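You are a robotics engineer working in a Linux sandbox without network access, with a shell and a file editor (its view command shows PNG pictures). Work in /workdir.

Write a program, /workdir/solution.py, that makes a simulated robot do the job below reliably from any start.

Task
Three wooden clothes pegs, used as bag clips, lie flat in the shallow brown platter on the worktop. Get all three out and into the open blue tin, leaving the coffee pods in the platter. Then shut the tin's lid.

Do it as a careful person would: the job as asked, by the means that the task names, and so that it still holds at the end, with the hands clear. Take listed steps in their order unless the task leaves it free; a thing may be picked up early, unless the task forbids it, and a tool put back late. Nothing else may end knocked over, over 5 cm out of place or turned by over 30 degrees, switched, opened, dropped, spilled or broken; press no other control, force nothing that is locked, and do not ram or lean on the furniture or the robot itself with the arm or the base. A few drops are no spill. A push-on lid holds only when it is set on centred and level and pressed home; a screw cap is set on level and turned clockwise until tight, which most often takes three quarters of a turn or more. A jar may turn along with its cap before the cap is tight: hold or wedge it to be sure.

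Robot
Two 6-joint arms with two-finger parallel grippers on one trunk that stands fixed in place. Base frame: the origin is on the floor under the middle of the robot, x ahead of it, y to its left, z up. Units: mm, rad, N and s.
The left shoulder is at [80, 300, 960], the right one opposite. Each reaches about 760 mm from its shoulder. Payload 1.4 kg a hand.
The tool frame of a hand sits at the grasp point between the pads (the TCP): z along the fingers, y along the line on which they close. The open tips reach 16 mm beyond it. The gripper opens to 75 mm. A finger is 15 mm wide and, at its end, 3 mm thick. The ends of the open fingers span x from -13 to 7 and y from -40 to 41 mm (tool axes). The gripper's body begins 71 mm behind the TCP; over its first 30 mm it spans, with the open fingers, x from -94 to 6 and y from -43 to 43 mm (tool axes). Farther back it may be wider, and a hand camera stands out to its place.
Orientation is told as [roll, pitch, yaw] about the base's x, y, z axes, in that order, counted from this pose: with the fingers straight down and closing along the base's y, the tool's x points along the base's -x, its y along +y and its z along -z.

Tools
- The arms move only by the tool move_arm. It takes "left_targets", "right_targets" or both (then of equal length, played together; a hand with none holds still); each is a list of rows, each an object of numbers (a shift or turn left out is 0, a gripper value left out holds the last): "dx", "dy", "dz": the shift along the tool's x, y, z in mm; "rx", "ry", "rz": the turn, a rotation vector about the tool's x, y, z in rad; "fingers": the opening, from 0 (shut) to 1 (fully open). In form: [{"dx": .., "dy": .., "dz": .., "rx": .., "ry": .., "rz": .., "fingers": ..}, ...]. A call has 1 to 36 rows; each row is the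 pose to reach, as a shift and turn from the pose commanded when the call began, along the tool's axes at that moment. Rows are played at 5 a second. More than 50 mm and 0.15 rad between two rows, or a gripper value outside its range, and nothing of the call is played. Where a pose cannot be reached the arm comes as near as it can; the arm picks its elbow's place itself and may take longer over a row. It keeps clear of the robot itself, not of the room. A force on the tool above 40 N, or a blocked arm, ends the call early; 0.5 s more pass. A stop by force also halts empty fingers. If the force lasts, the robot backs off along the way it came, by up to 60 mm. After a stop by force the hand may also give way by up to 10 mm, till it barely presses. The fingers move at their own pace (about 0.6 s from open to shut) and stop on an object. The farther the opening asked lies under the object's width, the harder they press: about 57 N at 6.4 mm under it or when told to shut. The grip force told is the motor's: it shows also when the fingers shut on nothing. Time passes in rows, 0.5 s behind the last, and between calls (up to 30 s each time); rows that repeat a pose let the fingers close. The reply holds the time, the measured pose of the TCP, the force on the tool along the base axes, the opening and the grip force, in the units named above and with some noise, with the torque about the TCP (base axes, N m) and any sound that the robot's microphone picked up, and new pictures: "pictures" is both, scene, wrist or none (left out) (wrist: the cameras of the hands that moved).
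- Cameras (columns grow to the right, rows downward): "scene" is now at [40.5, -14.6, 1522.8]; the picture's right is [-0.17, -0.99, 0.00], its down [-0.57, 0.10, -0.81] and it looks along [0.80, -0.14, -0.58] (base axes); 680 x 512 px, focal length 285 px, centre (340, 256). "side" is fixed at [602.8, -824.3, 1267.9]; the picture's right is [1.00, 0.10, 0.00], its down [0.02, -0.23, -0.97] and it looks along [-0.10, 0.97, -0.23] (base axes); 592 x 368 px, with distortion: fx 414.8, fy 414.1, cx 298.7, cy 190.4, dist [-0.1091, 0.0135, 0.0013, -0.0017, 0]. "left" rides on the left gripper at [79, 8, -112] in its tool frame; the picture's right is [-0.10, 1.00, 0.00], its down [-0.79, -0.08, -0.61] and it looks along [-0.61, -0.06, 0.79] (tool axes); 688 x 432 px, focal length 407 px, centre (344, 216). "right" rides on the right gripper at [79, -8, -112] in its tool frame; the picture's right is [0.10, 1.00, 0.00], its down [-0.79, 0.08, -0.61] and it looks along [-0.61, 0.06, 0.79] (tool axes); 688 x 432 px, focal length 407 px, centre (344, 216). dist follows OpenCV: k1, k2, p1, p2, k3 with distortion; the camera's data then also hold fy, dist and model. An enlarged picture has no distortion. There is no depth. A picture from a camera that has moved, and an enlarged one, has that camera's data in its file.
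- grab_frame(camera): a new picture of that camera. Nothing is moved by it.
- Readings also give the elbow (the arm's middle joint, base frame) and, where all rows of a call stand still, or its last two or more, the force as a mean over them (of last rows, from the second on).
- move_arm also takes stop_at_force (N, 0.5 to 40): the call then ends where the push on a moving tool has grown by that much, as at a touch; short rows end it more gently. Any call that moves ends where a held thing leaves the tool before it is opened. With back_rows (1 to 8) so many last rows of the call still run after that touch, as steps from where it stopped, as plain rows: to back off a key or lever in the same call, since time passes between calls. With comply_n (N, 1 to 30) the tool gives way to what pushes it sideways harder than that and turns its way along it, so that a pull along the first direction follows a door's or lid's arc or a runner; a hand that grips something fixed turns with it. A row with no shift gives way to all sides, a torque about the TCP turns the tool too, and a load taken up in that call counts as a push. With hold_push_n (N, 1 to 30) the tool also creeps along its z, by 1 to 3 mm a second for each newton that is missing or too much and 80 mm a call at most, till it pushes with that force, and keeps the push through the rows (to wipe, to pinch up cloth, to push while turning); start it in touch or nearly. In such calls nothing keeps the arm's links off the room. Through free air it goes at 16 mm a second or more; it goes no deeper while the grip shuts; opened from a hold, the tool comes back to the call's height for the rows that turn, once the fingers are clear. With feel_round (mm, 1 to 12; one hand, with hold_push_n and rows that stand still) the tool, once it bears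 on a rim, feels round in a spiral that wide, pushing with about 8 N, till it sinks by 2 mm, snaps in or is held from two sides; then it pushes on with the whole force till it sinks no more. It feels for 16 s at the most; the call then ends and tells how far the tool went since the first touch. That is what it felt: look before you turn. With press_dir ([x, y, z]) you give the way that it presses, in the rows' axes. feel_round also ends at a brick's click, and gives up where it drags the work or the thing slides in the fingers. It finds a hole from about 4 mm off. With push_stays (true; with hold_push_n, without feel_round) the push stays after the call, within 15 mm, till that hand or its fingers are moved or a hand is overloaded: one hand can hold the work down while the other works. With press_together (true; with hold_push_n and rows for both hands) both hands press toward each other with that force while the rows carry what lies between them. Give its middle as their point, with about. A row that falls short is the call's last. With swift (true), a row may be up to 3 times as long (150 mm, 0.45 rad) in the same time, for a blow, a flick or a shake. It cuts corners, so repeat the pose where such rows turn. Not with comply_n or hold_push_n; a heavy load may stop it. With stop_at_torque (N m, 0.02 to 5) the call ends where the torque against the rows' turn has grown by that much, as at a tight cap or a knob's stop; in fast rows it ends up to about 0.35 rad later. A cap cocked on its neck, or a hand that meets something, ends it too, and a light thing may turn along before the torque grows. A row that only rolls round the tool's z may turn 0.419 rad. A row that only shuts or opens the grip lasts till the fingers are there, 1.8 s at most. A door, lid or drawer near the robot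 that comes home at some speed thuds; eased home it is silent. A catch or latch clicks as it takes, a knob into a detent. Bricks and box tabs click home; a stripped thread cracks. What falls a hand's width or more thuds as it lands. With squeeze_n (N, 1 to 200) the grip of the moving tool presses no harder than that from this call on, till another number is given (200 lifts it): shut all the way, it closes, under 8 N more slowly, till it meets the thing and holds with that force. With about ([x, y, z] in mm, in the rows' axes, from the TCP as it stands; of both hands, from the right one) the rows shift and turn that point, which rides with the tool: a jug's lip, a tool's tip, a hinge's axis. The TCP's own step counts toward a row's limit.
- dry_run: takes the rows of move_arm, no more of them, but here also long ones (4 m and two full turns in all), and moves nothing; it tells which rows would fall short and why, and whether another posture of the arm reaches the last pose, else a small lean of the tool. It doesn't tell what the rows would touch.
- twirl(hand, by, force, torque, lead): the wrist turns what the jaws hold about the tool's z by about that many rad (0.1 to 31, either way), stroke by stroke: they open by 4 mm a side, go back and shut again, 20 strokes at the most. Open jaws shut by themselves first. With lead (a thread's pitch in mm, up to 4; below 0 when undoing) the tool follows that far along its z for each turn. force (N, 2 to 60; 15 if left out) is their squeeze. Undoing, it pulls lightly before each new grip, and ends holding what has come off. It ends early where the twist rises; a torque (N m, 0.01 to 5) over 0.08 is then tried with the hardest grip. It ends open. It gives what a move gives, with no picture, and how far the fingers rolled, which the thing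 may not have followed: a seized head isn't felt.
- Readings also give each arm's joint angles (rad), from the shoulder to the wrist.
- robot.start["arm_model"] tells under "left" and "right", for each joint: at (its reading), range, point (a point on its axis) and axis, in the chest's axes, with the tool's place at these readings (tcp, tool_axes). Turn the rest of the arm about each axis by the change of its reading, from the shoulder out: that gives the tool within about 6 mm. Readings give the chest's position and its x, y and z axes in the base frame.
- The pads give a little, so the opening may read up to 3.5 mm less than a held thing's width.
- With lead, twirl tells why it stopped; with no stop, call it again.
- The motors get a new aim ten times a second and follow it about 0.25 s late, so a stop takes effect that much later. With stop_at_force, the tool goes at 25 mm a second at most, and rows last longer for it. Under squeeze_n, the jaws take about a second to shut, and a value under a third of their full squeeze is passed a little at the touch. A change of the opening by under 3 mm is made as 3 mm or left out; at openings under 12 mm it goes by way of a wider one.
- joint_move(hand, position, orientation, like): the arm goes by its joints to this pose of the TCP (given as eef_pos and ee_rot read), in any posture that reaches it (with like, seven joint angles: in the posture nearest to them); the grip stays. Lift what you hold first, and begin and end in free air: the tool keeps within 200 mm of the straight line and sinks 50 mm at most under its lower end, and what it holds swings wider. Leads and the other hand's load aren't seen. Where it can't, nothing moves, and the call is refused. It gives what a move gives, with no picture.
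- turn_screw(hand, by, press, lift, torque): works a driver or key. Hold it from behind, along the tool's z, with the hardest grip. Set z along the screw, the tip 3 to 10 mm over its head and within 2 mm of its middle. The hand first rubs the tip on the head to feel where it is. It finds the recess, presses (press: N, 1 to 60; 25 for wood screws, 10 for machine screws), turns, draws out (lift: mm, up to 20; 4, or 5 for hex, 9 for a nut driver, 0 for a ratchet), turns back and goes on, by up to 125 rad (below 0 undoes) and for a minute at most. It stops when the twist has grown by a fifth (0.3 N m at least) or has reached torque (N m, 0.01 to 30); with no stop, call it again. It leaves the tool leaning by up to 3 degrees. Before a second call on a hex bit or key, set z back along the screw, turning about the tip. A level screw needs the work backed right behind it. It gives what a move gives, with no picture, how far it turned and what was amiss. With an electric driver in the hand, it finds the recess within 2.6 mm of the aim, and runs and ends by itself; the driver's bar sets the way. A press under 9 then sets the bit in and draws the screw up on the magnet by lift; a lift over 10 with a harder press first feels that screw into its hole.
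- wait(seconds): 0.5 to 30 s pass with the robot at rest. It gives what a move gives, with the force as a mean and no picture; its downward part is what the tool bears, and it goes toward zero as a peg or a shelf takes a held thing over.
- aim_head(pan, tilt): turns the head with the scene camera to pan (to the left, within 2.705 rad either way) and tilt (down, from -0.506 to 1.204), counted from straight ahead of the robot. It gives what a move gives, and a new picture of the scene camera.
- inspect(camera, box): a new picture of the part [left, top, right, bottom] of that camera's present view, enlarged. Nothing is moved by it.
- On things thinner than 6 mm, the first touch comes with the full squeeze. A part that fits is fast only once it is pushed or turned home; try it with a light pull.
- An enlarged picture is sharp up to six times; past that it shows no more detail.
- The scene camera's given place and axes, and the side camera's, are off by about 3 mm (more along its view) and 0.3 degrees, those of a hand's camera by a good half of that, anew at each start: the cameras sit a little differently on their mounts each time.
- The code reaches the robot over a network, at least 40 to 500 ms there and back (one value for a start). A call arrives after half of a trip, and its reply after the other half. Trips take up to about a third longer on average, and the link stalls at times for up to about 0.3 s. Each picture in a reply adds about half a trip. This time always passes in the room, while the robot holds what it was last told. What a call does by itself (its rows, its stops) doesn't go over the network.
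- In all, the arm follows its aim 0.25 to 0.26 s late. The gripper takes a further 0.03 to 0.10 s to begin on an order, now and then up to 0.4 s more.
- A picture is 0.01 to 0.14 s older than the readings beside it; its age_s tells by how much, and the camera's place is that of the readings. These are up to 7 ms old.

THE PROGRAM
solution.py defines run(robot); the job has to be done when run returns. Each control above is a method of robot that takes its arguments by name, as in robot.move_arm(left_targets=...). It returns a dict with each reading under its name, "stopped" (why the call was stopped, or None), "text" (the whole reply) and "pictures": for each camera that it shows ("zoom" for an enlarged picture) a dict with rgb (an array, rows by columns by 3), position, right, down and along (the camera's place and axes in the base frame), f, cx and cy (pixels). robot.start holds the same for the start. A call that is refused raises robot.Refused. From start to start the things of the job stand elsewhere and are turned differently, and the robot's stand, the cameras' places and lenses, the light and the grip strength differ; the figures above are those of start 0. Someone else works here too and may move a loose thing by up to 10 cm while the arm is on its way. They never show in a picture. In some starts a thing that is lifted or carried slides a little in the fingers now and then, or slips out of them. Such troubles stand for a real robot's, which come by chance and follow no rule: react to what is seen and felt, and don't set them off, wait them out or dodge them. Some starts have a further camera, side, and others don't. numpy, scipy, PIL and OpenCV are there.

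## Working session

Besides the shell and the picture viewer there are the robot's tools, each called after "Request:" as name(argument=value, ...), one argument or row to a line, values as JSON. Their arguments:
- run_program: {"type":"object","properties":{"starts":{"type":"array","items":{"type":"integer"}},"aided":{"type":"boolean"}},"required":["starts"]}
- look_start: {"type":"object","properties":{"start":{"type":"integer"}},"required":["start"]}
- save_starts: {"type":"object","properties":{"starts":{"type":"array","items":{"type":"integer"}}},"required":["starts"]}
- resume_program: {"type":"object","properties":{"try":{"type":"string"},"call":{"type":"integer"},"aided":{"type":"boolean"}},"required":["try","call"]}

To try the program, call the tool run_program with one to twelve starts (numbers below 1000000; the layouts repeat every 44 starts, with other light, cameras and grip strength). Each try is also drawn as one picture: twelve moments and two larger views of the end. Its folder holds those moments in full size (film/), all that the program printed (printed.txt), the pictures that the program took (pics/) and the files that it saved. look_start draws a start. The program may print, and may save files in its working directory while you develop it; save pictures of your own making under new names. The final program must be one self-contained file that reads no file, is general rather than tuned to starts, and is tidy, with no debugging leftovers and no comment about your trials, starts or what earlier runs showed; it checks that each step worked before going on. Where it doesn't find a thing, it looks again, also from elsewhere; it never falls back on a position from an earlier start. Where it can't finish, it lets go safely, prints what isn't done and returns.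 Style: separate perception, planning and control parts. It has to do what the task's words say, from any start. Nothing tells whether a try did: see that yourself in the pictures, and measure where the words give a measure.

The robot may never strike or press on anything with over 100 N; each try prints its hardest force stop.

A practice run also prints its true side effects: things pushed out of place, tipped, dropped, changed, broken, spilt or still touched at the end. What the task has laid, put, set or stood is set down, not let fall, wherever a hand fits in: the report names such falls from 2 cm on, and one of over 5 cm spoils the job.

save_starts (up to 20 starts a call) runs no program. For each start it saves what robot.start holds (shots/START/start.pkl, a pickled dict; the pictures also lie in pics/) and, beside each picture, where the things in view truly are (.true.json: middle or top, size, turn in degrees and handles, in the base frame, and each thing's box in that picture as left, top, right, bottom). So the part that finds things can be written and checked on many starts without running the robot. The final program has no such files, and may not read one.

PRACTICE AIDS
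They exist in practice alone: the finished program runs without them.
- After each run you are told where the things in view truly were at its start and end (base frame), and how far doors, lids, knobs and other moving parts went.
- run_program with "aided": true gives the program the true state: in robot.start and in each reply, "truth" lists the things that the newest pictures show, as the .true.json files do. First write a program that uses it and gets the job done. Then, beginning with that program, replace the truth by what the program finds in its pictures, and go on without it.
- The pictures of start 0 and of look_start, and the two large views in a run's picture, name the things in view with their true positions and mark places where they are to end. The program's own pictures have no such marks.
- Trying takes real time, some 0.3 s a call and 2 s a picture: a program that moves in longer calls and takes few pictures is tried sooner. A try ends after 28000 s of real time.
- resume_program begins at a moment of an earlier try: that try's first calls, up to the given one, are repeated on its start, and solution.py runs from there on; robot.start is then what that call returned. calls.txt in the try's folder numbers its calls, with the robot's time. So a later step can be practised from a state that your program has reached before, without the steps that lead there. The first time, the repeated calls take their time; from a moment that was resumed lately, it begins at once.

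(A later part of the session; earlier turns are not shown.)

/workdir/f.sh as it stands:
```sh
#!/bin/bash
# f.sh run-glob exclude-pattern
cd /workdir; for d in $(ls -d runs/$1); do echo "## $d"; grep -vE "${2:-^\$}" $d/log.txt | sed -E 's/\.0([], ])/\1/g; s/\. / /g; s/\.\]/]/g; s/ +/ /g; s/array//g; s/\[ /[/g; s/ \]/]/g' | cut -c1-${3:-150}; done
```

```bash
cd /workdir; ./f.sh '015_start66' 'found True|confirm|refit|grip |touch|release True|option'; ./f.sh '015_start[47]*' 'found True|confirm|refit|grip '
```

```text
## runs/015_start66
8 lookout right [719.6 15.1 894] True 24 [584.3 -76.9 1102.9 0.8 -0.1 -1.6]
19 sight platter [-3 -4 -0] [1.4 0.1 -0.3] 0.53 [2449, 2449]
30 scene [574 35.7] -163 105 [805.3 17] [[749, 1], [753, 41], [780, -52]] 3 stowed 0
30 slide tin [-0.6 168] left True 19 [4 -1 0 -0.1]
30 viewpoint True 1 [10.5 6.9 -37.1 -0 0 -0]
45 sight tin [-2 2 -8] [-0.1 3.4 -1.6] 0.88 [24127, 24132]
67 pinch 7.6 [1.6 -0.5 2.1]
80 slid [-0 2.1 -2.9]
98 scene [573.7 203.6] -162 105 [806.1 17.3] [[780, -52], [751, 41], [756, 1]] 3 stowed 0
98 slide platter [-135 -0.5] left True 0 [12 1 -0 0]
98 viewpoint True 1 [-25.9 -2.2 7.6 0 0 -0]
122 sight platter [-2 4 -14] [1.4 4.2 -1] 0.43 [1946, 1956]
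149 pinch 0 [6.5 7.7 15.4]
163 slid [-0.7 1.1 -0.3]
182 scene [645.7 130.9] -157 105 [809.9 16.9] [[754, 42], [781, -51], [751, 3]] 3 stowed 0
182 slide tin [-57.2 83.8] left True 9 [4 -1 0 -0]
182 viewpoint True 3 [-6.8 24.2 -40.2 -0.1 0 -0]
197 sight tin [-1 3 -7] [0.8 3.7 -3.1] 0.86 [13718, 13732]
218 pinch 7.6 [1.3 -0.7 1.1]
228 slid [0.4 1.5 -1.4]
245 scene [590.7 214.7] -156 105 [809.6 16.8] [[781, -51], [756, 2], [755, 42]] 3 stowed 0
245 slide platter [-135 -0.5] left True 0 [12 1 0 -0]
245 viewpoint True 0 [-2.3 -3.8 0.7 0 -0 0]
268 sight platter [2 5 -17] [1.4 3.6 -1.6] 0.47 [3331, 3314]
292 pinch 0 [7.4 3.3 12.3]
304 slid [-0.7 -0.3 1.5]
324 scene [590.1 214] -156 105 [827.1 16.3] [[771, 43], [794, -51], [766, 3]] 3 stowed 0
324 slide platter [-135 -0.5] left True 0 [12 -1 0 -0]
324 viewpoint True 0 [-19.7 -3.3 1.8 0 0 -0]
344 sight platter [-1 -1 -16] [0.5 2.9 -1.4] 0.43 [2743, 2733]
368 pinch 6.5 [-0.5 -0.6 -2.3]
380 slid [-1.3 -1.3 -3.3]
397 scene [590.5 214.3] -156 105 [691.5 24.8] [[666, -44], [642, 9], [636, 48]] 3 stowed 0
397 peg left [666.3 -43.9 891] -7 30 187 37
411 sight platter [3 2 -18] [2.2 2.6 -1.1] 0.42 [3086, 3085]
430 viewpoint True 3 [-29.3 42.3 26.5 -0 -0 -0.1]
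435 sight tin [-3 -4 -7] [-1.5 3.4 -0.9] 0.88 [25919, 25918]
454 deep [-2.3 -0.4 -0.2] 11.2
466 scene [589.3 218.1] -154 105 [691.6 24.9] [[634, 9], [636, 48]] 3 stowed 1
466 peg left [634.1 8.5 891] 0 1 220 38
478 sight platter [2 4 -17] [0.6 2.8 -1] 0.58 [3544, 3520]
501 viewpoint True 4 [-51.1 53.2 36.2 -0 -0 0]
506 sight tin [-4 -5 -7] [-1.8 2.9 0.1] 0.89 [23319, 23345]
526 deep [-1 0 4] 11.2
541 scene [589.4 219.2] -155 105 [691.5 24.8] [[636, 48]] 3 stowed 2
541 peg left [635.8 48.4 891] 19 3 279 40
551 sight platter [-1 -1 -15] [0.5 3.1 -1.5] 0.65 [3211, 3211]
569 STOP 227 stopped in row 6 (left hand): the held thing left the tool; the commanded pose is now the measured one
571 Setback: the fingers did not get the peg
579 scene [589.6 219.1] -155 105 [688.2 25.9] [[636, 58]] 3 stowed 2
579 peg left [636 57.7 891] 0 0 294 41
589 sight platter [-1 -1 -14] [0.5 3.4 -1.4] 0.65 [3451, 3488]
609 viewpoint True 5 [-59.8 66.6 6.9 -0 0 0]
614 sight tin [-2 -4 -9] [-1.6 3.2 -2.4] 0.93 [33213, 33211]
634 deep [-0 0.7 0.9] 11.2
650 scene [587.5 218.8] -155 105 [687.6 26.1] [] 4 stowed 3
650 slide platter [114.4 -7.5] left True 0 [12 -1 0 -0]
650 viewpoint True 0 [-18.7 -0.4 12.8 0 -0 0]
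658 sight platter [-0 1 -16] [1 2.9 -1.4] 0.47 [1731, 1731]
678 pinch 6.5 [0.2 -1.3 0.2]
689 slid [0.9 -0.5 -0.1]
708 scene [587 219.1] -154 105 [802.9 25.9] [] 3 stowed 3
708 slide tin [55.3 -251.8] left True 18 [4 -1 0 -0]
708 viewpoint True 2 [11.2 10.2 -48.9 -0 0 -0]
716 sight tin [-2 1 -8] [-0.6 3.6 -2.1] 0.83 [20063, 20065]
738 pinch 7.6 [1.5 -0.5 0.3]
757 slid [-0.7 -2.7 6.4]
762 ! 315 left hand out of reach, approached as far as the arm can: row 1 (row 1: the arm can't take that pose from this posture; short by 0 mm and 0.
772 scene [655.2 -27.7] -156 105 [845 -11.4] [] 3 stowed 3
772 shut right True 113
779 viewpoint True 27 [-111 -68.5 113 -0 -0 0]
785 sight tin [-5 -4 4] [0.7 0.2 -1] 0.81 [19211, 19211]
821 pressed True [5.5 2.6 5.2] pitch 0.87 10 [[70 -1 -1 6 1 1 -6 13 -0]]
831 scene [655.6 -27.1] -156 0 [845.7 -11.1] [] 3 stowed 3
The pegs are in the tin and its lid is shut.
## runs/015_start45
6 lookout right [633.2 -19.9 891.9] True 19 [541.1 -67.3 1029.7 0.6 0.4 0.8]
14 sight platter [0 6 5] [0.8 -4.2 1.3] 0.56 [1952, 1955]
21 scene [438.1 31.9] -53 105 [660.6 -28.1] [[602, -44], [633, -96], [607, -4]] 2 stowed 0
21 peg right [601.8 -43.5 891] 1 25 162 35
30 sight platter [1 10 7] [1.3 -4.1 1.3] 0.59 [4824, 4817]
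40 touch True [1.1 0.5 -0.1]
45 viewpoint True 5 [-42.8 -48.8 9.2 0 0 0]
50 sight tin [-5 15 9] [1.1 -3 -0.3] 0.89 [29557, 29549]
50 release True 144 drop 31
65 deep [3.8 1.4 1.3] 11.2
79 scene [440.6 24.7] -47 105 [660.1 -28.2] [[632, -96], [607, -4]] 2 stowed 1
79 peg right [632.2 -96 891] -19 4 143 28
87 sight platter [-1 9 5] [0.8 -4 1.2] 0.46 [3293, 3300]
103 touch True [3 1.3 -7.2]
107 viewpoint True 1 [-15.7 -12.3 21 0 0 0]
112 sight tin [-6 15 7] [1.8 -2.7 0.8] 0.95 [47300, 47300]
112 release True 147 drop 27
124 deep [0.6 1 -0.9] 11.2
135 scene [441.1 24.4] -46 105 [657.8 -29.6] [[604, -5]] 2 stowed 2
135 peg right [604.2 -5.1 891] -21 232 210 38
143 sight platter [-0 11 8] [0.9 -5.2 1.3] 0.48 [2706, 2700]
155 touch True [1.1 1.3 2.9]
162 Setback: the fingers did not get the peg
168 lookout left [636.7 -23.6 891.8] True 21 [484.3 58.6 1108.8 0.6 0.3 1.5]
175 sight platter [1 3 -1] [1.2 -0.8 0.2] 0.48 [2113, 2118]
183 scene [441.1 23.9] -46 105 [657.4 -29.7] [[627, -51]] 3 stowed 2
183 peg right [627.2 -51.1 891] 16 16 189 38
189 sight platter [-0 11 6] [0.6 -4.2 0.7] 0.45 [3417, 3415]
204 touch True [2.4 1.1 -2.2]
208 viewpoint True 4 [-42.2 -53.7 11 0 0 0]
213 sight tin [-5 14 10] [1.1 -3.1 -0.3] 0.94 [30983, 30979]
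213 release True 188 drop 38
227 deep [1.3 -1.5 0.8] 11.2
240 scene [446 20.2] -45 105 [657.7 -29.7] [] 3 stowed 3
240 shut right True 10
245 viewpoint True 10 [-42.2 -45 69.8 0.1 -0.1 0]
249 sight tin [-2 13 9] [1 -2.7 0.6] 0.9 [31152, 31150]
265 touch True [-0.4 0.4 7.5]
267 pressed True [-0.3 1.2 5] pitch 0.44 1 [[7 3 1 6 0 1 -3 1 0]]
275 scene [448.2 20.1] -46 0 [657.5 -29.6] [] 3 stowed 3
The pegs are in the tin and its lid is shut.
## runs/015_start71
8 scene [583.7 -159.4] -36 105 [725.8 -350.4] [[659, -380], [703, -293], [675, -321]] 3 stowed 0
8 peg right [658.6 -379.7 891] 0 0 178 36
19 sight platter [-3 -7 -6] [3.4 0.8 -2.9] 0.43 [5464, 5437]
33 touch True [-1.5 -0.4 4.1]
38 viewpoint True 1 [-35.6 -11.6 -22 -0 0 -0]
42 sight tin [-8 -11 -5] [3.8 3 -2.3] 0.94 [42750, 42744]
42 release True 186 drop 37
59 deep [0.9 -0.1 -4] 11.2
73 scene [581.5 -156.3] -38 105 [726.3 -350.9] [[703, -293], [676, -323]] 4 stowed 1
73 peg right [676.5 -323.3 891] -4 71 131 37
81 sight platter [-1 -10 -8] [4.2 1.5 -2.4] 0.5 [4347, 4346]
98 touch True [4.9 0.1 1.9]
103 viewpoint True 11 [-48.3 -60.4 57.7 0 0.1 -0]
109 sight tin [-9 -15 -3] [2.9 4.3 -2.8] 0.93 [25162, 25177]
109 release True 111 drop 33
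128 deep [2.5 3.3 6.4] 11.3
142 scene [578.9 -153.1] -34 105 [725.6 -350.1] [[702, -293]] 3 stowed 2
142 peg right [702.2 -292.9 891] 21 199 206 38
151 sight platter [-3 -9 -8] [3.9 1.7 -2.5] 0.39 [3144, 3118]
164 touch True [1.8 -0.6 1.6]
169 viewpoint True 4 [-55 -19 -47.5 -0 -0 -0]
173 sight tin [-7 -9 -7] [3.9 3.1 -2.3] 0.95 [38135, 38137]
173 release True 197 drop 38
194 deep [-1.7 -1 -4.2] 11.1
209 scene [579.9 -151.7] -34 105 [726 -350.4] [] 5 stowed 3
209 shut right True 49
215 viewpoint True 2 [-44.5 -38.2 18.1 -0 -0 0]
219 sight tin [-10 -14 -6] [3.7 4.6 -1.6] 0.94 [42585, 42588]
242 touch True [3.2 1.7 7.9]
264 STOP 126 stopped in row 3 (right hand): the arm was blocked (hand on something outside); the commanded pose is now the measured one
264 pressed False [14.7 5.7 12.8] pitch 0.9 14 [[98 -1 0 10 5 2 -7 19 -1]]
273 scene [582.8 -152.2] -33 0 [726.1 -350.8] [] 5 stowed 3
273 shut right True 23
278 viewpoint True 3 [-31.6 -7.3 36.3 0.1 -0 -0]
282 sight tin [-8 -11 -6] [1.9 2.3 -1.3] 0.83 [28828, 28829]
296 touch True [-0.8 -0.2 4.3]
312 pressed True [0.5 -0.1 1.2] pitch 0.56 9 [[63 -6 -2 13 4 2 -7 10 -0]]
314 ! 155 right hand out of reach, approached as far as the arm can: row 6 (row 6: the arm can't take that pose from this posture; short by 4 mm and 0
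315 ! 156 right hand out of reach, approached as far as the arm can: row 1 (row 1: the arm can't take that pose from this posture; short by 6 mm and 0
322 scene [586.6 -150.7] -32 0 [725.8 -350.5] [] 5 stowed 3
The pegs are in the tin and its lid is shut.
```

```bash
cd /workdir && wc -l dev/*.py solution.py && cat dev/a_model.py
```

```text
   407 dev/a_model.py
   416 dev/b_see.py
   429 dev/c_plan.py
    31 dev/common.py
   171 dev/d_hand.py
   385 dev/e_job.py
    79 dev/kin.py
    36 dev/x_log.py
    41 dev/x_main.py
    29 dev/x_truth.py
  1850 solution.py
  3874 total
"""Put the three clothes pegs from the platter into the blue tin and shut its lid.

Parts: geometry (shapes and kinematics), perception (pictures to poses),
planning (poses to paths) and control (paths to motion, and the job itself).
Lengths are in mm and angles in rad, in the robot's base frame.
"""
from contextlib import suppress
from dataclasses import dataclass, field, replace
from itertools import accumulate, takewhile

import cv2
import numpy as np
from scipy import ndimage, optimize
from scipy.spatial.transform import Rotation

# =============================================================================
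# Geometry
# =============================================================================

UP = np.array([0.0, 0.0, 1.0])
TOOL_DOWN = np.diag([-1.0, 1.0, -1.0])   # tool axes when the fingers point straight down
TIP = np.array([-1.0, 0.0, 16.0])        # middle of the fingertips, tool frame
FULL_OPENING = 75.0
WORKTOP_Z = 880.0
PEG_COUNT = 3


def wrap(angle):
    return (angle + np.pi) % (2 * np.pi) - np.pi


def heading(angle):
    """Level unit vector(s) at an angle from the x axis."""
    return np.stack([np.cos(angle), np.sin(angle), np.zeros_like(angle)], -1)


def turn(axis, angle):
    """Rotation matrices about the x (0), y (1) or z (2) axis."""
    angle = np.asarray(angle, float)
    i, j = (axis + 1) % 3, (axis + 2) % 3
    matrix = np.zeros(angle.shape + (3, 3))
    matrix[..., axis, axis] = 1.0
    matrix[..., i, i] = matrix[..., j, j] = np.cos(angle)
    matrix[..., j, i] = np.sin(angle)
    matrix[..., i, j] = -np.sin(angle)
    return matrix


def hinge(value):
    return np.maximum(value, 0.0)


def corner_distance(*gaps):
    """Signed distance to a convex corner, from the signed distances to its faces."""
    return np.sqrt(sum(hinge(gap) ** 2 for gap in gaps)) + np.minimum(np.maximum.reduce(gaps), 0.0)


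def box_distance(points, centre, axes, half):
    gaps = np.abs((points - centre) @ axes) - half
    return corner_distance(gaps[..., 0], gaps[..., 1], gaps[..., 2])


def rounded_box(half, rounding, low, high):
    """Points round the top and the foot of an upright box or cylinder."""
    angles = (np.arange(24) + 0.5) * np.pi / 12
    ring = np.sign(heading(angles)) * np.append(np.subtract(half, rounding), 0.0) + rounding * heading(angles)
    return np.vstack([ring + UP * low, ring + UP * high])


def minimise(residuals, start, probe, rounds=25):
    """Levenberg-Marquardt; residuals maps a batch of parameter rows to rows of residuals."""
    x = np.array(start, float)
    probe = np.broadcast_to(np.asarray(probe, float), x.shape)
    eye = np.eye(len(x))
    damping, cost = 1e-4, np.inf
    for _ in range(rounds):
        rows = residuals(np.vstack([x, x + eye * probe]))
        slopes = rows[1:] - rows[0]
        cost = rows[0] @ rows[0]
        dampings = damping * np.array([0.1, 1.0, 10.0, 100.0, 1e3, 1e4])
        steps = [np.linalg.solve(slopes @ slopes.T + d * eye, -slopes @ rows[0]) for d in dampings]
        trials = x + np.array(steps) * probe
        costs = (residuals(trials) ** 2).sum(1)
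        best = np.argmin(costs)
        if costs[best] >= cost:
            break
        gain = cost - costs[best]
        x, cost, damping = trials[best], costs[best], max(dampings[best], 1e-8)
        if gain < 1e-3 * cost:
            break
    return x, cost


@dataclass(frozen=True)
class Peg:
    centre: np.ndarray
    axes: np.ndarray            # columns: toward the head, across, up

    HALF = np.array([36.0, 6.5, 5.0])
    JAW = np.array([(36.0, 0.5, 5.0), (36.0, 6.0, 5.0), (-36.0, 6.0, 5.0), (-36.0, 4.6, 5.0), (-4.0, 0.5, 5.0)])

    @property
    def yaw(self):
        return np.arctan2(self.axes[1, 0], self.axes[0, 0])

    def distance(self, points):
        return box_distance(points, self.centre, self.axes, self.HALF)

    def outline(self):
        """Points along the four long edges."""
        grid = [(a, b, c) for a in np.linspace(-1, 1, 5) for b in (-1, 1) for c in (-1, 1)]
        return self.centre + (np.array(grid) * self.HALF) @ self.axes.T

    def faces(self):
        """Corners of the two wooden halves' top faces."""
        return [self.centre + (self.JAW * (1.0, side, 1.0)) @ self.axes.T for side in (-1.0, 1.0)]


@dataclass(frozen=True)
class Pod:
    xy: np.ndarray

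    RADIUS = 20.0
    TOP = WORKTOP_Z + 29.0

    def outline(self):
        return np.append(self.xy, self.TOP) + self.RADIUS * heading(np.arange(24) * np.pi / 12)

    def distance(self, points):
        return corner_distance(np.linalg.norm(points[..., :2] - self.xy, axis=-1) - self.RADIUS,
                               points[..., 2] - self.TOP)


@dataclass(frozen=True)
class Platter:
    xy: np.ndarray

    RADIUS = 145.0
    FLAT_RADIUS = 97.0
    FLOOR = WORKTOP_Z + 6.0
    RIM = WORKTOP_Z + 38.0
    SLOPE = np.arctan2(RIM - FLOOR, RADIUS - FLAT_RADIUS)

    def outline(self):
        """Points along the rim, inside its bright bevel."""
        return np.append(self.xy, self.RIM - 2.5) + (self.RADIUS - 2.0) * heading(np.arange(120) * np.pi / 60)

    def radius_of(self, points):
        return np.linalg.norm(points[..., :2] - self.xy, axis=-1)

    def surface(self, points):
        """Height of whatever a thing lies on there: the platter's inside or the worktop."""
        radius = self.radius_of(points)
        inside = self.FLOOR + hinge(radius - self.FLAT_RADIUS) * np.tan(self.SLOPE)
        return np.where(radius < self.RADIUS, inside, WORKTOP_Z)

    def wall_distance(self, points):
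        """Distance to the sloping wall, a thin cone."""
        out, up = self.radius_of(points) - self.RADIUS, points[..., 2] - self.RIM
        along = out * np.cos(self.SLOPE) + up * np.sin(self.SLOPE)
        across = up * np.cos(self.SLOPE) - out * np.sin(self.SLOPE)
        return corner_distance(along, np.abs(across + 2.5) - 2.5)

    def lying_peg(self, xy, yaw):
        """A peg at rest there, with each end on whatever lies under it."""
        ends = np.append(xy, 0.0) + heading(yaw) * np.array([[-0.9], [0.9]]) * Peg.HALF[0]
        low, high = self.surface(ends)
        slope = np.arctan2(high - low, 1.8 * Peg.HALF[0])
        return Peg(np.append(xy, (low + high) / 2 + Peg.HALF[2]), turn(2, yaw) @ turn(1, -slope))


@dataclass(frozen=True)
class Tin:
    xy: np.ndarray
    yaw: float                  # from the tin's middle toward its hinge
    lid: float                  # 0 is shut

    HALF = np.array([42.5, 47.5])
    ROUNDING = 7.0
    WALL = 2.0
    FLOOR = WORKTOP_Z + 3.0
    RIM = WORKTOP_Z + 115.0
    LID_OPEN = np.radians(105.0)
    LID_MIDDLE = np.array([46.5, 0.0, 4.0])     # lid frame: from the hinge, along it, outward
    LID_HALF = np.array([44.0, 48.5, 3.0])
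    TAB_MIDDLE = np.array([97.0, 0.0, 4.0])
    TAB_HALF = np.array([8.0, 18.0, 2.0])
    BODY_POINTS = rounded_box(HALF, ROUNDING, WORKTOP_Z, RIM)
    LID_POINTS = LID_MIDDLE + rounded_box(LID_HALF[:2], 2.0, -LID_HALF[2], LID_HALF[2])
    TAB_POINTS = TAB_MIDDLE + rounded_box(TAB_HALF[:2], 1.0, -TAB_HALF[2], TAB_HALF[2])

    @property
    def pivot(self):
        return np.append(self.xy, self.RIM + 1.0) + 45.0 * heading(self.yaw)

    def lid_axes(self, angle=None):
        return turn(2, self.yaw + np.pi) @ turn(1, -(self.lid if angle is None else angle))

    def outlines(self):
        """Points round the body, the lid and the lid's metal tab."""
        pivot, axes = self.pivot, self.lid_axes()
        return [np.append(self.xy, 0.0) + self.BODY_POINTS @ turn(2, self.yaw).T,
                pivot + self.LID_POINTS @ axes.T, pivot + self.TAB_POINTS @ axes.T]

    def rim_corners(self):
        corners = np.array([(x, y, 0.0) for x in (-1, 1) for y in (-1, 1)]) * np.append(self.HALF, 0.0)
        return np.append(self.xy, self.RIM) + corners @ turn(2, self.yaw).T

    def plan_distance(self, points):
        """Signed level distance to the outside of the walls."""
        gaps = np.abs((points[..., :2] - self.xy) @ turn(2, self.yaw)[:2, :2]) - self.HALF + self.ROUNDING
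        return corner_distance(gaps[..., 0], gaps[..., 1]) - self.ROUNDING

    def solid_distance(self, points):
        return corner_distance(self.plan_distance(points), points[..., 2] - self.RIM)

    def well_distance(self, points):
        """Room round points that have to stay inside the walls or above them."""
        return corner_distance(-self.plan_distance(points) - self.WALL, points[..., 2] - self.RIM)

    def lid_distance(self, points, angle=None):
        local = (points - self.pivot) @ self.lid_axes(angle)
        return np.minimum(box_distance(local, self.LID_MIDDLE, np.eye(3), self.LID_HALF),
                          box_distance(local, self.TAB_MIDDLE, np.eye(3), self.TAB_HALF))


@dataclass(frozen=True)
class Worktop:
    inward: np.ndarray          # level unit vector from the front edge toward the wall
    edge: float                 # where the front edge lies along it

    FREE_STRIP = 265.0          # appliances stand behind a strip this deep
    FREE_SPAN = 290.0           # and farther than this to either side of the platter

    @property
    def along(self):
        return np.array([-self.inward[1], self.inward[0]])

    def depth(self, points):
        return points[..., :2] @ self.inward - self.edge


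@dataclass(frozen=True)
class Scene:
    worktop: Worktop
    platter: Platter
    tin: Tin
    pegs: list = field(default_factory=list)
    pods: list = field(default_factory=list)

    def without(self, peg):
        return replace(self, pegs=[other for other in self.pegs if other is not peg])

    def ground_distance(self, points):
        in_platter = self.platter.radius_of(points) < Platter.FLAT_RADIUS + 8.0
        level = np.where(in_platter, Platter.FLOOR, WORKTOP_Z)
        return corner_distance(points[..., 2] - level, -self.worktop.depth(points))

    def appliance_distance(self, points):
        return corner_distance(Worktop.FREE_STRIP - self.worktop.depth(points),
                               Platter.RADIUS + 15.0 - self.platter.radius_of(points))

    def small_things_distance(self, points):
        distance = np.full(points.shape[:-1], 100.0)
        low = points[..., 2] < Pod.TOP + 35.0
        if low.any() and (self.pegs or self.pods):
            distance[low] = np.minimum.reduce([thing.distance(points[low]) for thing in self.pegs + self.pods])
        return distance


def tool_pose(grip):
    """TCP and tool axes for rows of (fingertip x, y, z, azimuth, tilt, lean).

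    The fingers are tilted from straight down toward the azimuth, about the line on which
    they close; lean raises that line from level.
    """
    grip = np.asarray(grip, float)
    axes = turn(2, grip[..., 3]) @ turn(0, grip[..., 5]) @ turn(1, -grip[..., 4]) @ TOOL_DOWN
    return grip[..., :3] - axes @ TIP, axes


def finger_points(opening):
    """Points on the outside of the two wedge-shaped fingers, tool frame."""
    slope = [(16, -8), (8, -15), (0, -22), (-8, -29), (-16, -36), (-24, -43), (-32, -51),
             (-40, -59), (-48, -70), (-54, -82), (-61, -101), (-71, -102), (-80, -102)]
    points = []
    for z, back in slope:
        outer = opening / 2 + 3.0 + 21.0 * min(1.0, (16.0 - z) / 68.0)
        for x in np.linspace(7.0, back, 2 + int((7.0 - back) / 45.0)):
            points += [(x, outer, z), (x, -outer, z)]
        if z > -60 and opening < 20.0:
            points += [(7.0, 0.0, z), (back, 0.0, z)]
    return np.array(points)


def carried(points, tcp, axes):
    """Tool-frame points in the base frame, for one pose or a batch of them."""
    return tcp[..., None, :] + points @ np.swapaxes(axes, -1, -2)


def wrist_angles(axes, swivel):
    """Pitch from straight down, sideways swing and roll of a tool, in the arm's plane."""
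    local = turn(2, -swivel) @ axes
    pitch = np.arctan2(local[..., 0, 2], -local[..., 2, 2])
    cos, sin = np.cos(pitch), np.sin(pitch)
    roll = np.arctan2(local[..., 0, 1] * cos + local[..., 2, 1] * sin,
                      -local[..., 0, 0] * cos - local[..., 2, 0] * sin)
    return pitch, np.arcsin(np.clip(local[..., 1, 2], -1.0, 1.0)), roll


def read_pose(reply, hand):
    """TCP and tool axes as the motors read them."""
    axes = Rotation.from_euler("xyz", reply[hand + "_ee_rot"]).as_matrix() @ TOOL_DOWN
    return np.array(reply[hand + "_eef_pos"], float), axes


class ArmModel:
    """Closed-form kinematics of one arm, and balls that cover its hand, wrist and forearm.

    A stance is a row (fingertip x, y, z, pitch, swing, roll) that tells where the hand truly is.
    shift and twist hold how far the true hand was last seen from where the motors read it.
    """

    def __init__(self, start, hand):
        model = start["arm_model"][hand]
        chest, chest_axes = np.array(start["chest position"]), np.array(start["chest axes"])
        points = chest + np.array(model["point"]) @ chest_axes
        roll_axis = np.array(model["axis"][6]) @ chest_axes
        tcp = chest + np.array(model["tcp"]) @ chest_axes
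        wrist = points[6] + roll_axis * ((points[5] - points[6]) @ roll_axis)
        upper, fore = points[3] - points[1], points[4] - points[3]
        self.hand = hand
        self.side = 1.0 if hand == "left" else -1.0
        self.shift, self.twist, self.sightings = np.zeros(3), np.eye(3), []
        self.base = np.append(points[0][:2], points[1][2])
        self.offset = np.linalg.norm(points[1] - self.base)
        self.upper, self.fore = np.linalg.norm(upper), np.linalg.norm(fore)
        self.link = np.linalg.norm(wrist - points[4])
        self.wrist = np.array(model["tool_axes"]) @ chest_axes @ (wrist - tcp)
        self.crank = model["at"][3] - np.arccos(upper @ fore / self.upper / self.fore)
        ranges = np.array(model["range"])[[1, 3, 4, 5, 6]]
        ranges[3] -= ranges[3].mean()
        self.low, self.high = ranges.T
        plate = [(x, y, -91, 11) for x in (-83, -57, -31, -5) for y in (-32, -11, 11, 32)
                 if x in (-83, -5) or abs(y) > 20]
        motor = [(-44, 0, -120, 30), (-44, 0, -143, 32), (-87, 0, -112, 20), (*self.wrist, 46)]
        camera = [(x, self.side * x / 10, -122, 8) for x in (-4, 14, 32, 50, 66)] + [(86, self.side * 9, -122, 20)]
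        self.balls = np.array(plate + motor + camera, float)
        self.parts = [slice(len(plate) + len(motor)), slice(len(plate) + len(motor), len(self.balls)), slice(len(self.balls), None)]
        self.radii = np.append(self.balls[:, 3], [44.0, 40.0, 40.0, 40.0, 40.0])
        picture, (tcp, axes) = start["pictures"][hand], read_pose(start, hand)
        self.eye = (np.array(picture["position"]) - tcp) @ axes
        self.eye_axes = axes.T @ np.array([picture[name] for name in ("right", "down", "along")]).T
        self.eye_field = np.array([picture["cx"], picture["cy"]]) / picture["f"]

    def note_sighting(self, error):
        self.shift, self.twist = error[:3], Rotation.from_rotvec(error[3:]).as_matrix()
        self.sightings.append(error)

    def bearing(self, point):
        return np.arctan2(point[..., 1] - self.base[1], point[..., 0] - self.base[0])

    def pose(self, stance):
        stance = np.asarray(stance, float)
        axes = (turn(2, self.bearing(stance)) @ turn(1, -stance[..., 3]) @ turn(0, stance[..., 4])
                @ TOOL_DOWN @ turn(2, stance[..., 5]))
        return stance[..., :3] - axes @ TIP, axes

    def stance(self, tcp, axes):
        tip = tcp + axes @ TIP
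        return np.concatenate([tip, np.stack(wrist_angles(axes, self.bearing(tip)), -1)], -1)

    def as_read(self, tcp, axes):
        read = self.twist.T @ axes
        return tcp + (axes - read) @ TIP - self.shift, read

    def as_true(self, tcp, axes):
        true = self.twist @ axes
        return tcp + (axes - true) @ TIP + self.shift, true

    def in_picture(self, tcp, axes, points):
        """Where points lie in the hand's picture, from -1 to 1 across and down, for a batch of poses."""
        local = ((points - tcp[:, None]) @ axes - self.eye) @ self.eye_axes
        return local[..., :2] / np.maximum(local[..., 2:], 30.0) / self.eye_field

    def posture(self, tcp, axes):
        """Room to the joints' ends and to full stretch (about mm at the hand), and the balls' middles."""
        read_tcp, read_axes = self.as_read(tcp, axes)
        wrist = read_tcp + read_axes @ self.wrist
        swivel = self.bearing(wrist)
        pitch, swing, roll = wrist_angles(read_axes, swivel)
        out = np.linalg.norm((wrist - self.base)[..., :2], axis=-1) - self.offset - self.link * np.sin(pitch)
        up = wrist[..., 2] - self.base[2] + self.link * np.cos(pitch)
        span = np.hypot(out, up)
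        bend = np.arccos(np.clip((span ** 2 - self.upper ** 2 - self.fore ** 2) / (2 * self.upper * self.fore), -1, 1))
        shoulder = np.arctan2(out, up) - np.arctan2(self.fore * np.sin(bend), self.upper + self.fore * np.cos(bend))
        elbow = bend + self.crank
        joints = np.stack([shoulder, elbow, np.pi - pitch - shoulder - elbow, swing, roll], -1)
        room = np.concatenate([np.minimum(joints - self.low, self.high - joints) * 150.0,
                               (self.upper + self.fore - span)[..., None]], -1)
        share = np.linspace(0.0, 0.8, 5)
        level = out[..., None] + (self.upper * np.sin(shoulder) - out)[..., None] * share
        height = up[..., None] + (self.upper * np.cos(shoulder) - up)[..., None] * share
        forearm = self.base + heading(swivel)[..., None, :] * (self.offset + level)[..., None] + UP * height[..., None]
        return room, np.concatenate([carried(self.balls[:, :3], tcp, axes), forearm], -2)
```

```bash
cd /workdir && cat dev/e_job.py
```

```text
class Eyes:
    """Takes the pictures, and keeps what is known of the scene."""

    HEAD_POSES = [(0.0, 0.85), (-0.45, 0.75), (0.45, 0.75), (0.0, 0.6)]

    def __init__(self, robot, hands):
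        self.robot, self.hands = robot, hands
        self.scene = None
        self.head_pose = 0
        self.white = {}
        self.wide = None
        self.views = []

    def zoom(self, centre, reach):
        """An enlarged picture that shows at least `reach` mm round a point, with the arms masked."""
        wide = self.wide
        half = reach * wide.focal / ((centre - wide.position) @ wide.axes[:, 2]) * np.array([4.0 / 3.0, 1.0])
        size = np.array(wide.open.shape[::-1])
        half = np.minimum(half, size / 2)
        middle = np.clip(wide.project(centre), half, size - half)
        box = [int(value) for value in (*(middle - half), *(middle + half))]
        view = View(self.robot.inspect(camera="scene", box=box)["pictures"]["zoom"], wide.white)
        for hand in self.hands:
            view.hide(arm_outlines(hand.arm, *hand.pose, hand.opening), 5)
        return view

    def survey(self):
        """Look with the head camera while the arms rest; turns the head till the tin and the platter are found."""
        for _ in self.HEAD_POSES:
            pan, tilt = self.HEAD_POSES[self.head_pose]
            self.wide = View(self.robot.aim_head(pan=pan, tilt=tilt)["pictures"]["scene"], self.white.get("scene"))
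            if self.read_scene():
                return
            self.head_pose = (self.head_pose + 1) % len(self.HEAD_POSES)
        raise Setback("the tin or the platter is not to be seen")

    def read_scene(self):
        wide, before = self.wide, self.scene
        tins = (find_tin(self.zoom(np.append(xy, Tin.RIM - 20.0), 165.0), before and before.tin) for xy in blue_places(wide)[:2])
        tin = next(filter(None, tins), None)
        if tin is None:
            return False
        wide.hide(tin.outlines(), 1)
        near = platter_place(wide)
        close = self.zoom(np.append(near, Platter.FLOOR), 160.0)
        close.hide(tin.outlines(), 4)
        platter = find_platter(close, near)
        worktop = platter and (before.worktop if before else find_worktop(wide, platter))
        if worktop is None:
            return False
        wide.white = close.white = self.white["scene"] = worktop_colour(wide, worktop)
        known = shifted(before, "platter", platter.xy - before.platter.xy) if before else Scene(worktop, platter, tin)
        self.scene, self.views = updated(replace(known, tin=tin), close, in_platter=True), [close]
        return True

    def search_worktop(self):
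        """Look for pegs that lie outside the platter."""
        view = self.zoom(np.append((self.scene.tin.xy + self.scene.platter.xy) / 2, WORKTOP_Z), 250.0)
        view.hide(self.scene.tin.outlines(), 3)
        self.scene = updated(self.scene, view, in_platter=False)
        self.views.append(view)

    def tin_has_moved(self):
        """Look for the tin with the head camera while an arm is out, and note its new place if it has one."""
        tin = moved_tin(self.zoom(np.append(self.scene.tin.xy, Tin.RIM - 20.0), 200.0), self.scene.tin)
        if tin or DBG['moved'][0] < 0.75: log('  track', tin and (tin.xy - self.scene.tin.xy, round(np.degrees(wrap(tin.yaw - self.scene.tin.yaw))), round(np.degrees(tin.lid))), DBG['moved'])
        if tin is not None:
            self.scene = replace(self.scene, tin=tin)
        return tin is not None

    def hand_view(self, hand, held=None):
        view = View(self.robot.grab_frame(camera=hand.name)["pictures"][hand.name], self.white.get(hand.name))
        view.hide(hand_outlines(*hand.reading(), hand.opening), 3)
        if held is not None:
            view.hide([carried(held.outline(), *hand.reading())], 15)
        return view

    def learn_colours(self):
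        for hand in self.hands:
            if hand.name not in self.white:
                self.white[hand.name] = worktop_colour(self.hand_view(hand), self.scene.worktop)

    def sight(self, hand, name, held=None):
        """Find the hand's true pose from its picture of the tin or platter; the corrected view, or None if they disagree."""
        view, scene = self.hand_view(hand, held), self.scene
        tcp, axes = hand.reading()
        if name == "platter":
            view.open &= blue_evidence(view, 1).layer <= 0.0
        tip = tcp + axes @ TIP
        error = sight_hand(tip, tin_score(view, scene.tin) if name == "tin" else platter_score(view, scene), hand.arm.sightings)
        view.correct(tip, error)
        if name == "tin":
            agrees = blue_evidence(view, 1).agreement(scene.tin.outlines()[:2]); DBG['agree'] = agrees; agrees = agrees > 0.5
        else:
            agrees = rim_contrast(view, lightness(view), scene.platter.outline(), 6.0); DBG['agree'] = agrees; agrees = agrees > 0.3
        log('  sight', name, np.round(error[:3]), np.degrees(error[3:]), round(DBG['agree'], 2), DBG['sight'])
        if not agrees:
            return None
        hand.arm.note_sighting(error)
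        return view


class Job:
    """Peg after peg into the tin, then the lid; after every step and setback it draws back and looks again."""

    STEPS = 24
    PRESSES = 4
    PEG_SQUEEZE = 25.0
    WALL_SQUEEZE = 30.0
    IN_PLACE = 20.0

    def __init__(self, robot):
        self.hands = [Hand(robot, name) for name in ("left", "right")]
        self.arms = [hand.arm for hand in self.hands]
        self.eyes = Eyes(robot, self.hands)
        self.stowed = 0
        self.presses = 0
        self.latched = False
        self.failures = []
        self.slid = {"platter": np.zeros(2), "tin": np.zeros(2)}     # by the robot, to be undone in this order
        self.sliding = None

    @property
    def scene(self):
        return self.eyes.scene

    @property
    def missing(self):
        return PEG_COUNT - self.stowed - len(self.scene.pegs)

    def hand_of(self, arm):
        return self.hands[self.arms.index(arm)]

    def travel(self, hand, goal, opening, held=None):
        """Go through free air to a stance."""
        hand.relax()
        path = plan_transit(hand.arm, self.scene, hand.stance, goal, max(opening, hand.opening), held)
        if not path.sound: log('  unsound transit', round(path.cost))
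        hand.reach(path.stances[1:], opening=None if held else opening)

    def approach(self, hand, name, work, opening, held=None):
        """Go to a stance at the tin or platter, by way of one where the hand's camera finds the hand's true pose."""
        thing = getattr(self.scene, name)
        targets = thing.rim_corners() if name == "tin" else np.array([work[:3], np.append(thing.xy, Platter.FLOOR)])
        sighting = plan_sighting(hand.arm, self.scene, targets, work, held)
        log('  viewpoint', sighting.sound, round(sighting.cost), sighting.stances[0] - work)
        self.travel(hand, sighting.stances[0] if sighting.sound else work, opening, held)
        if (name == "tin" and self.eyes.tin_has_moved()) or self.eyes.sight(hand, name, held) is None:
            raise Setback(f"the {name} is not where it was")

    def rest(self, hand):
        stance = rest_stance(hand.arm)
        if np.linalg.norm(hand.stance[:3] - stance[:3]) > 45.0 and self.scene is not None:
            self.travel(hand, stance, hand.opening)
        if hand.adrift:
            hand.anchor(stance)

    def draw_back(self):
        """From the starting pose straight away from the worktop, and up to the resting stance."""
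        for hand in self.hands:
            back = hand.stance
            back[0] = hand.arm.base[0] + 215.0
            hand.follow([back, rest_stance(hand.arm)], opening=GRASP_OPENING)

    def look(self):
        """Survey the scene; while a peg is missing, search the worktop and look behind the tin with a hand's camera."""
        for hand in self.hands:
            self.rest(hand)
        self.eyes.survey()
        self.eyes.learn_colours()
        if self.sliding is not None:
            name, place = self.sliding
            self.slid[name], self.sliding = self.slid[name] + getattr(self.scene, name).xy - place, None
        if self.missing > 0:
            self.look_behind(in_platter=True)
        if self.missing > 0:
            self.eyes.search_worktop()
        if self.missing > 0:
            self.look_behind(in_platter=False)
        self.stowed = max(0, self.stowed + min(self.missing, 0))

    def look_behind(self, in_platter):
        middle = blind_spot(self.scene, self.eyes.views, in_platter)
        if middle is None:
            return
        arm, lookout = best_arm(self.arms, plan_lookout, self.scene, middle)
        log('lookout', arm.hand, middle, lookout.sound, round(lookout.cost), lookout.stances[0])
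        if lookout.sound:
            hand = self.hand_of(arm)
            self.travel(hand, lookout.stances[0], GRASP_OPENING)
            view = self.eyes.sight(hand, "platter")
            if view is not None:
                view.hide(self.scene.tin.outlines(), 4)
                self.eyes.scene = updated(self.scene, view, in_platter)
            self.rest(hand)

    def pick(self, hand, peg, grasp):
        """Take a peg and lift it; gives the grasp as it was made."""
        self.travel(hand, grasp.stances[0], GRASP_OPENING)
        view = self.eyes.sight(hand, "platter")
        seen = view and confirm_peg(view, self.scene.platter, peg)
        others = self.scene.without(peg)
        self.eyes.scene = others if seen is None else replace(others, pegs=others.pegs + [seen])
        if seen is None:
            raise Setback("the peg is not where it was")
        grasp = plan_grasp(hand.arm, self.scene, seen, grasp.choice[0], grasp.choice)
        log('  refit', seen.centre - peg.centre, round(np.degrees(seen.yaw - peg.yaw)), grasp.sound, round(grasp.cost), grasp.choice)
        high, low = grasp.stances
        poised = low + (high - low) * 0.25
        try:
            hand.reach([high, poised], step=12.0)
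            hand.settle(np.append(low[:2], poised[2]))
            touched = hand.touch_down(low[2])
            log('  touch', touched, hand.stance[:3] - low[:3])
            hand.grip(0.0, self.PEG_SQUEEZE)
            log('  grip', hand.opening)
            if not hand.holds_peg:
                hand.grip(GRASP_OPENING)
        finally:
            hand.withdraw([high], step=10.0)
        self.eyes.scene = others
        if not hand.holds_peg:
            raise Setback("the fingers did not get the peg")
        return grasp

    def poise_over_tin(self, hand, held, release):
        """Carry the peg over the tin, following the tin if it has been moved; gives the way down."""
        for attempt in range(4):
            release = plan_release(hand.arm, self.scene, held, None if attempt else release.choice)
            if not release.sound or not hand.holds_peg:
                break
            try:
                self.approach(hand, "tin", release.stances[0], RELEASE_OPENING, held)
                release = plan_release(hand.arm, self.scene, held, release.choice)
                log('  release', release.sound, round(release.cost), 'drop', round(release.drop))
                if release.sound:
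                    self.travel(hand, release.stances[0], RELEASE_OPENING, held)
                    hand.settle(release.stances[0], rounds=2)
                    if not self.eyes.tin_has_moved():
                        return release
            except Setback as setback:
                log("Setback:", setback)
        raise Setback("the peg cannot be brought over the tin")

    def stow(self, hand, release):
        """Lower the peg into the tin and let it go."""
        try:
            for stance in release.stances[1:]:
                hand.reach([stance], step=8.0)
                hand.settle(stance, rounds=2)
            log('  deep', hand.stance[:3] - stance[:3], hand.opening)
            hand.grip(RELEASE_OPENING)
        finally:
            self.stowed += not hand.holds_peg
            hand.withdraw(release.stances[1::-1] if hand.stance[2] < release.stances[1, 2] else release.stances[:1], step=8.0)

    def put_back(self, hand, grasp):
        """Lay a peg down where it was taken from."""
        high, low = grasp.stances
        self.travel(hand, high, GRASP_OPENING, grasp.held)
        self.eyes.sight(hand, "platter", grasp.held)
        try:
            hand.reach([low + (high - low) * 0.25], step=12.0)
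            hand.touch_down(low[2])
            hand.grip(GRASP_OPENING)
        finally:
            hand.withdraw([high], step=10.0)

    def move_peg(self, transfer):
        hand = self.hand_of(transfer.arm)
        log('peg', hand.name, transfer.peg.centre, round(transfer.grasp.choice[0]), round(transfer.grasp.cost), round(transfer.release.cost), round(transfer.release.drop))
        self.failures.append(transfer)
        grasp = self.pick(hand, transfer.peg, transfer.grasp)
        self.failures.pop()
        try:
            self.stow(hand, self.poise_over_tin(hand, grasp.held, transfer.release))
        finally:
            if hand.holds_peg:
                self.put_back(hand, grasp)

    def slide(self, name, shift):
        """Pinch the tin or platter by an edge and slide it along the worktop."""
        arm, plan = best_arm(self.arms, plan_slide, self.scene, name, shift)
        log('slide', name, shift, arm.hand, plan.sound, round(plan.cost), plan.choice)
        if not plan.sound:
            raise Setback(f"the {name} cannot be reached")
        hand, (approach, hold, half_way, arrival, retreat) = self.hand_of(arm), plan.stances
        self.approach(hand, name, approach, WALL_OPENING)
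        self.travel(hand, approach, WALL_OPENING)
        try:
            for stance in (approach, hold):
                hand.reach([stance], step=8.0)
                hand.settle(stance, rounds=2)
            self.sliding = name, getattr(self.scene, name).xy
            SNAP(); hand.pinch_gently(self.WALL_SQUEEZE); SNAP()
            log('  pinch', hand.opening, hand.stance[:3] - hold[:3])
            for stance in blend(np.array([hold, half_way, arrival]), 2)[1:]:
                hand.reach([stance], step=6.0)
                hand.settle(stance, tolerance=4.0, rounds=1)
            log('  slid', hand.stance[:3] - arrival[:3])
        finally:
            self.eyes.scene = shifted(self.scene, name, hand.stance[:2] - hold[:2] if self.sliding else np.zeros(2))
            if self.sliding:
                SNAP(); hand.release_gently(WALL_OPENING); SNAP()
            hand.withdraw([hand.stance + retreat - arrival], step=8.0)

    def shut_lid(self):
        """Swing the lid down with shut fingertips and press it till its catch clicks."""
        arm, plan = best_arm(self.arms, plan_shutting, self.scene)
        hand = self.hand_of(arm)
        log('shut', hand.name, plan.sound, round(plan.cost))
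        hand.grip(0.0, 15.0)
        self.approach(hand, "tin", plan.stances[-1], 0.0)
        plan = plan_shutting(arm, self.scene, plan.choice)
        self.travel(hand, plan.stances[0], 0.0)
        if self.eyes.tin_has_moved():
            raise Setback("the tin is not where it was")
        low, hand.sounds = plan.stances[-1], ""
        self.presses += 1
        try:
            hand.reach(plan.stances[:-1], step=6.0)
            hand.settle(plan.stances[-2])
            hand.reach([raised(low, 12.0)], step=6.0)
            touched = hand.touch_down(low[2] + 3.0)
            log('  touch', touched, hand.stance[:3] - low[:3])
            if not touched and "click" not in hand.sounds:
                raise Setback("the fingertips did not come down on the lid")
            DBG['press'] = []
            self.latched = hand.press_till_click(hand.stance)
            log('  pressed', self.latched, hand.stance[:3] - low[:3], 'pitch', round(low[3], 2), len(DBG['press']), np.round(DBG['press'][-1:]))
        finally:
            self.eyes.scene = replace(self.scene, tin=replace(self.scene.tin, lid=0.0))
            hand.withdraw([raised(hand.stance, 35.0)], step=8.0)

    def step(self):
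        """Look, and do the next thing that is needed; tells whether there was any."""
        self.look()
        scene = self.scene
        log('scene', scene.tin.xy, round(np.degrees(scene.tin.yaw)), round(np.degrees(scene.tin.lid)), scene.platter.xy, [np.round(p.centre[:2]).tolist() for p in scene.pegs], len(scene.pods), 'stowed', self.stowed)
        if scene.pegs and scene.tin.lid > 1.0:
            transfer = choose_transfer(self.arms, scene, self.failures)
            slides = make_room(self.arms, scene) if transfer is None else []
            if transfer is not None:
                self.move_peg(transfer)
                return True
            if slides:
                self.slide(*slides[0])
                return True
        for name, shift in self.slid.items():
            if np.linalg.norm(shift) > self.IN_PLACE:
                self.slide(name, -shift)
                return True
        self.latched = self.latched and scene.tin.lid < 0.2
        if scene.pegs or self.latched or self.presses >= self.PRESSES:
            return False
        self.shut_lid()
        return True

    def left_undone(self):
        if self.scene is None:
            return ["the tin and the platter were not found"]
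        items = [f"the {name} is not back in its place" for name, shift in self.slid.items() if np.linalg.norm(shift) > 45.0]
        if self.scene.pegs:
            items.append(f"{len(self.scene.pegs)} peg(s) still lie outside the tin")
        if self.missing > 0:
            items.append(f"{self.missing} peg(s) could not be found")
        if not self.latched:
            items.append("the lid is not shut")
        return items

    def run(self):
        self.draw_back()
        for _ in range(self.STEPS):
            try:
                if not self.step():
                    break
            except Setback as setback:
                log("Setback:", setback)
        for hand in self.hands:
            with suppress(Setback):
                self.rest(hand)
        undone = self.left_undone()
        print("Not done: " + "; ".join(undone) if undone else "The pegs are in the tin and its lid is shut.")
```

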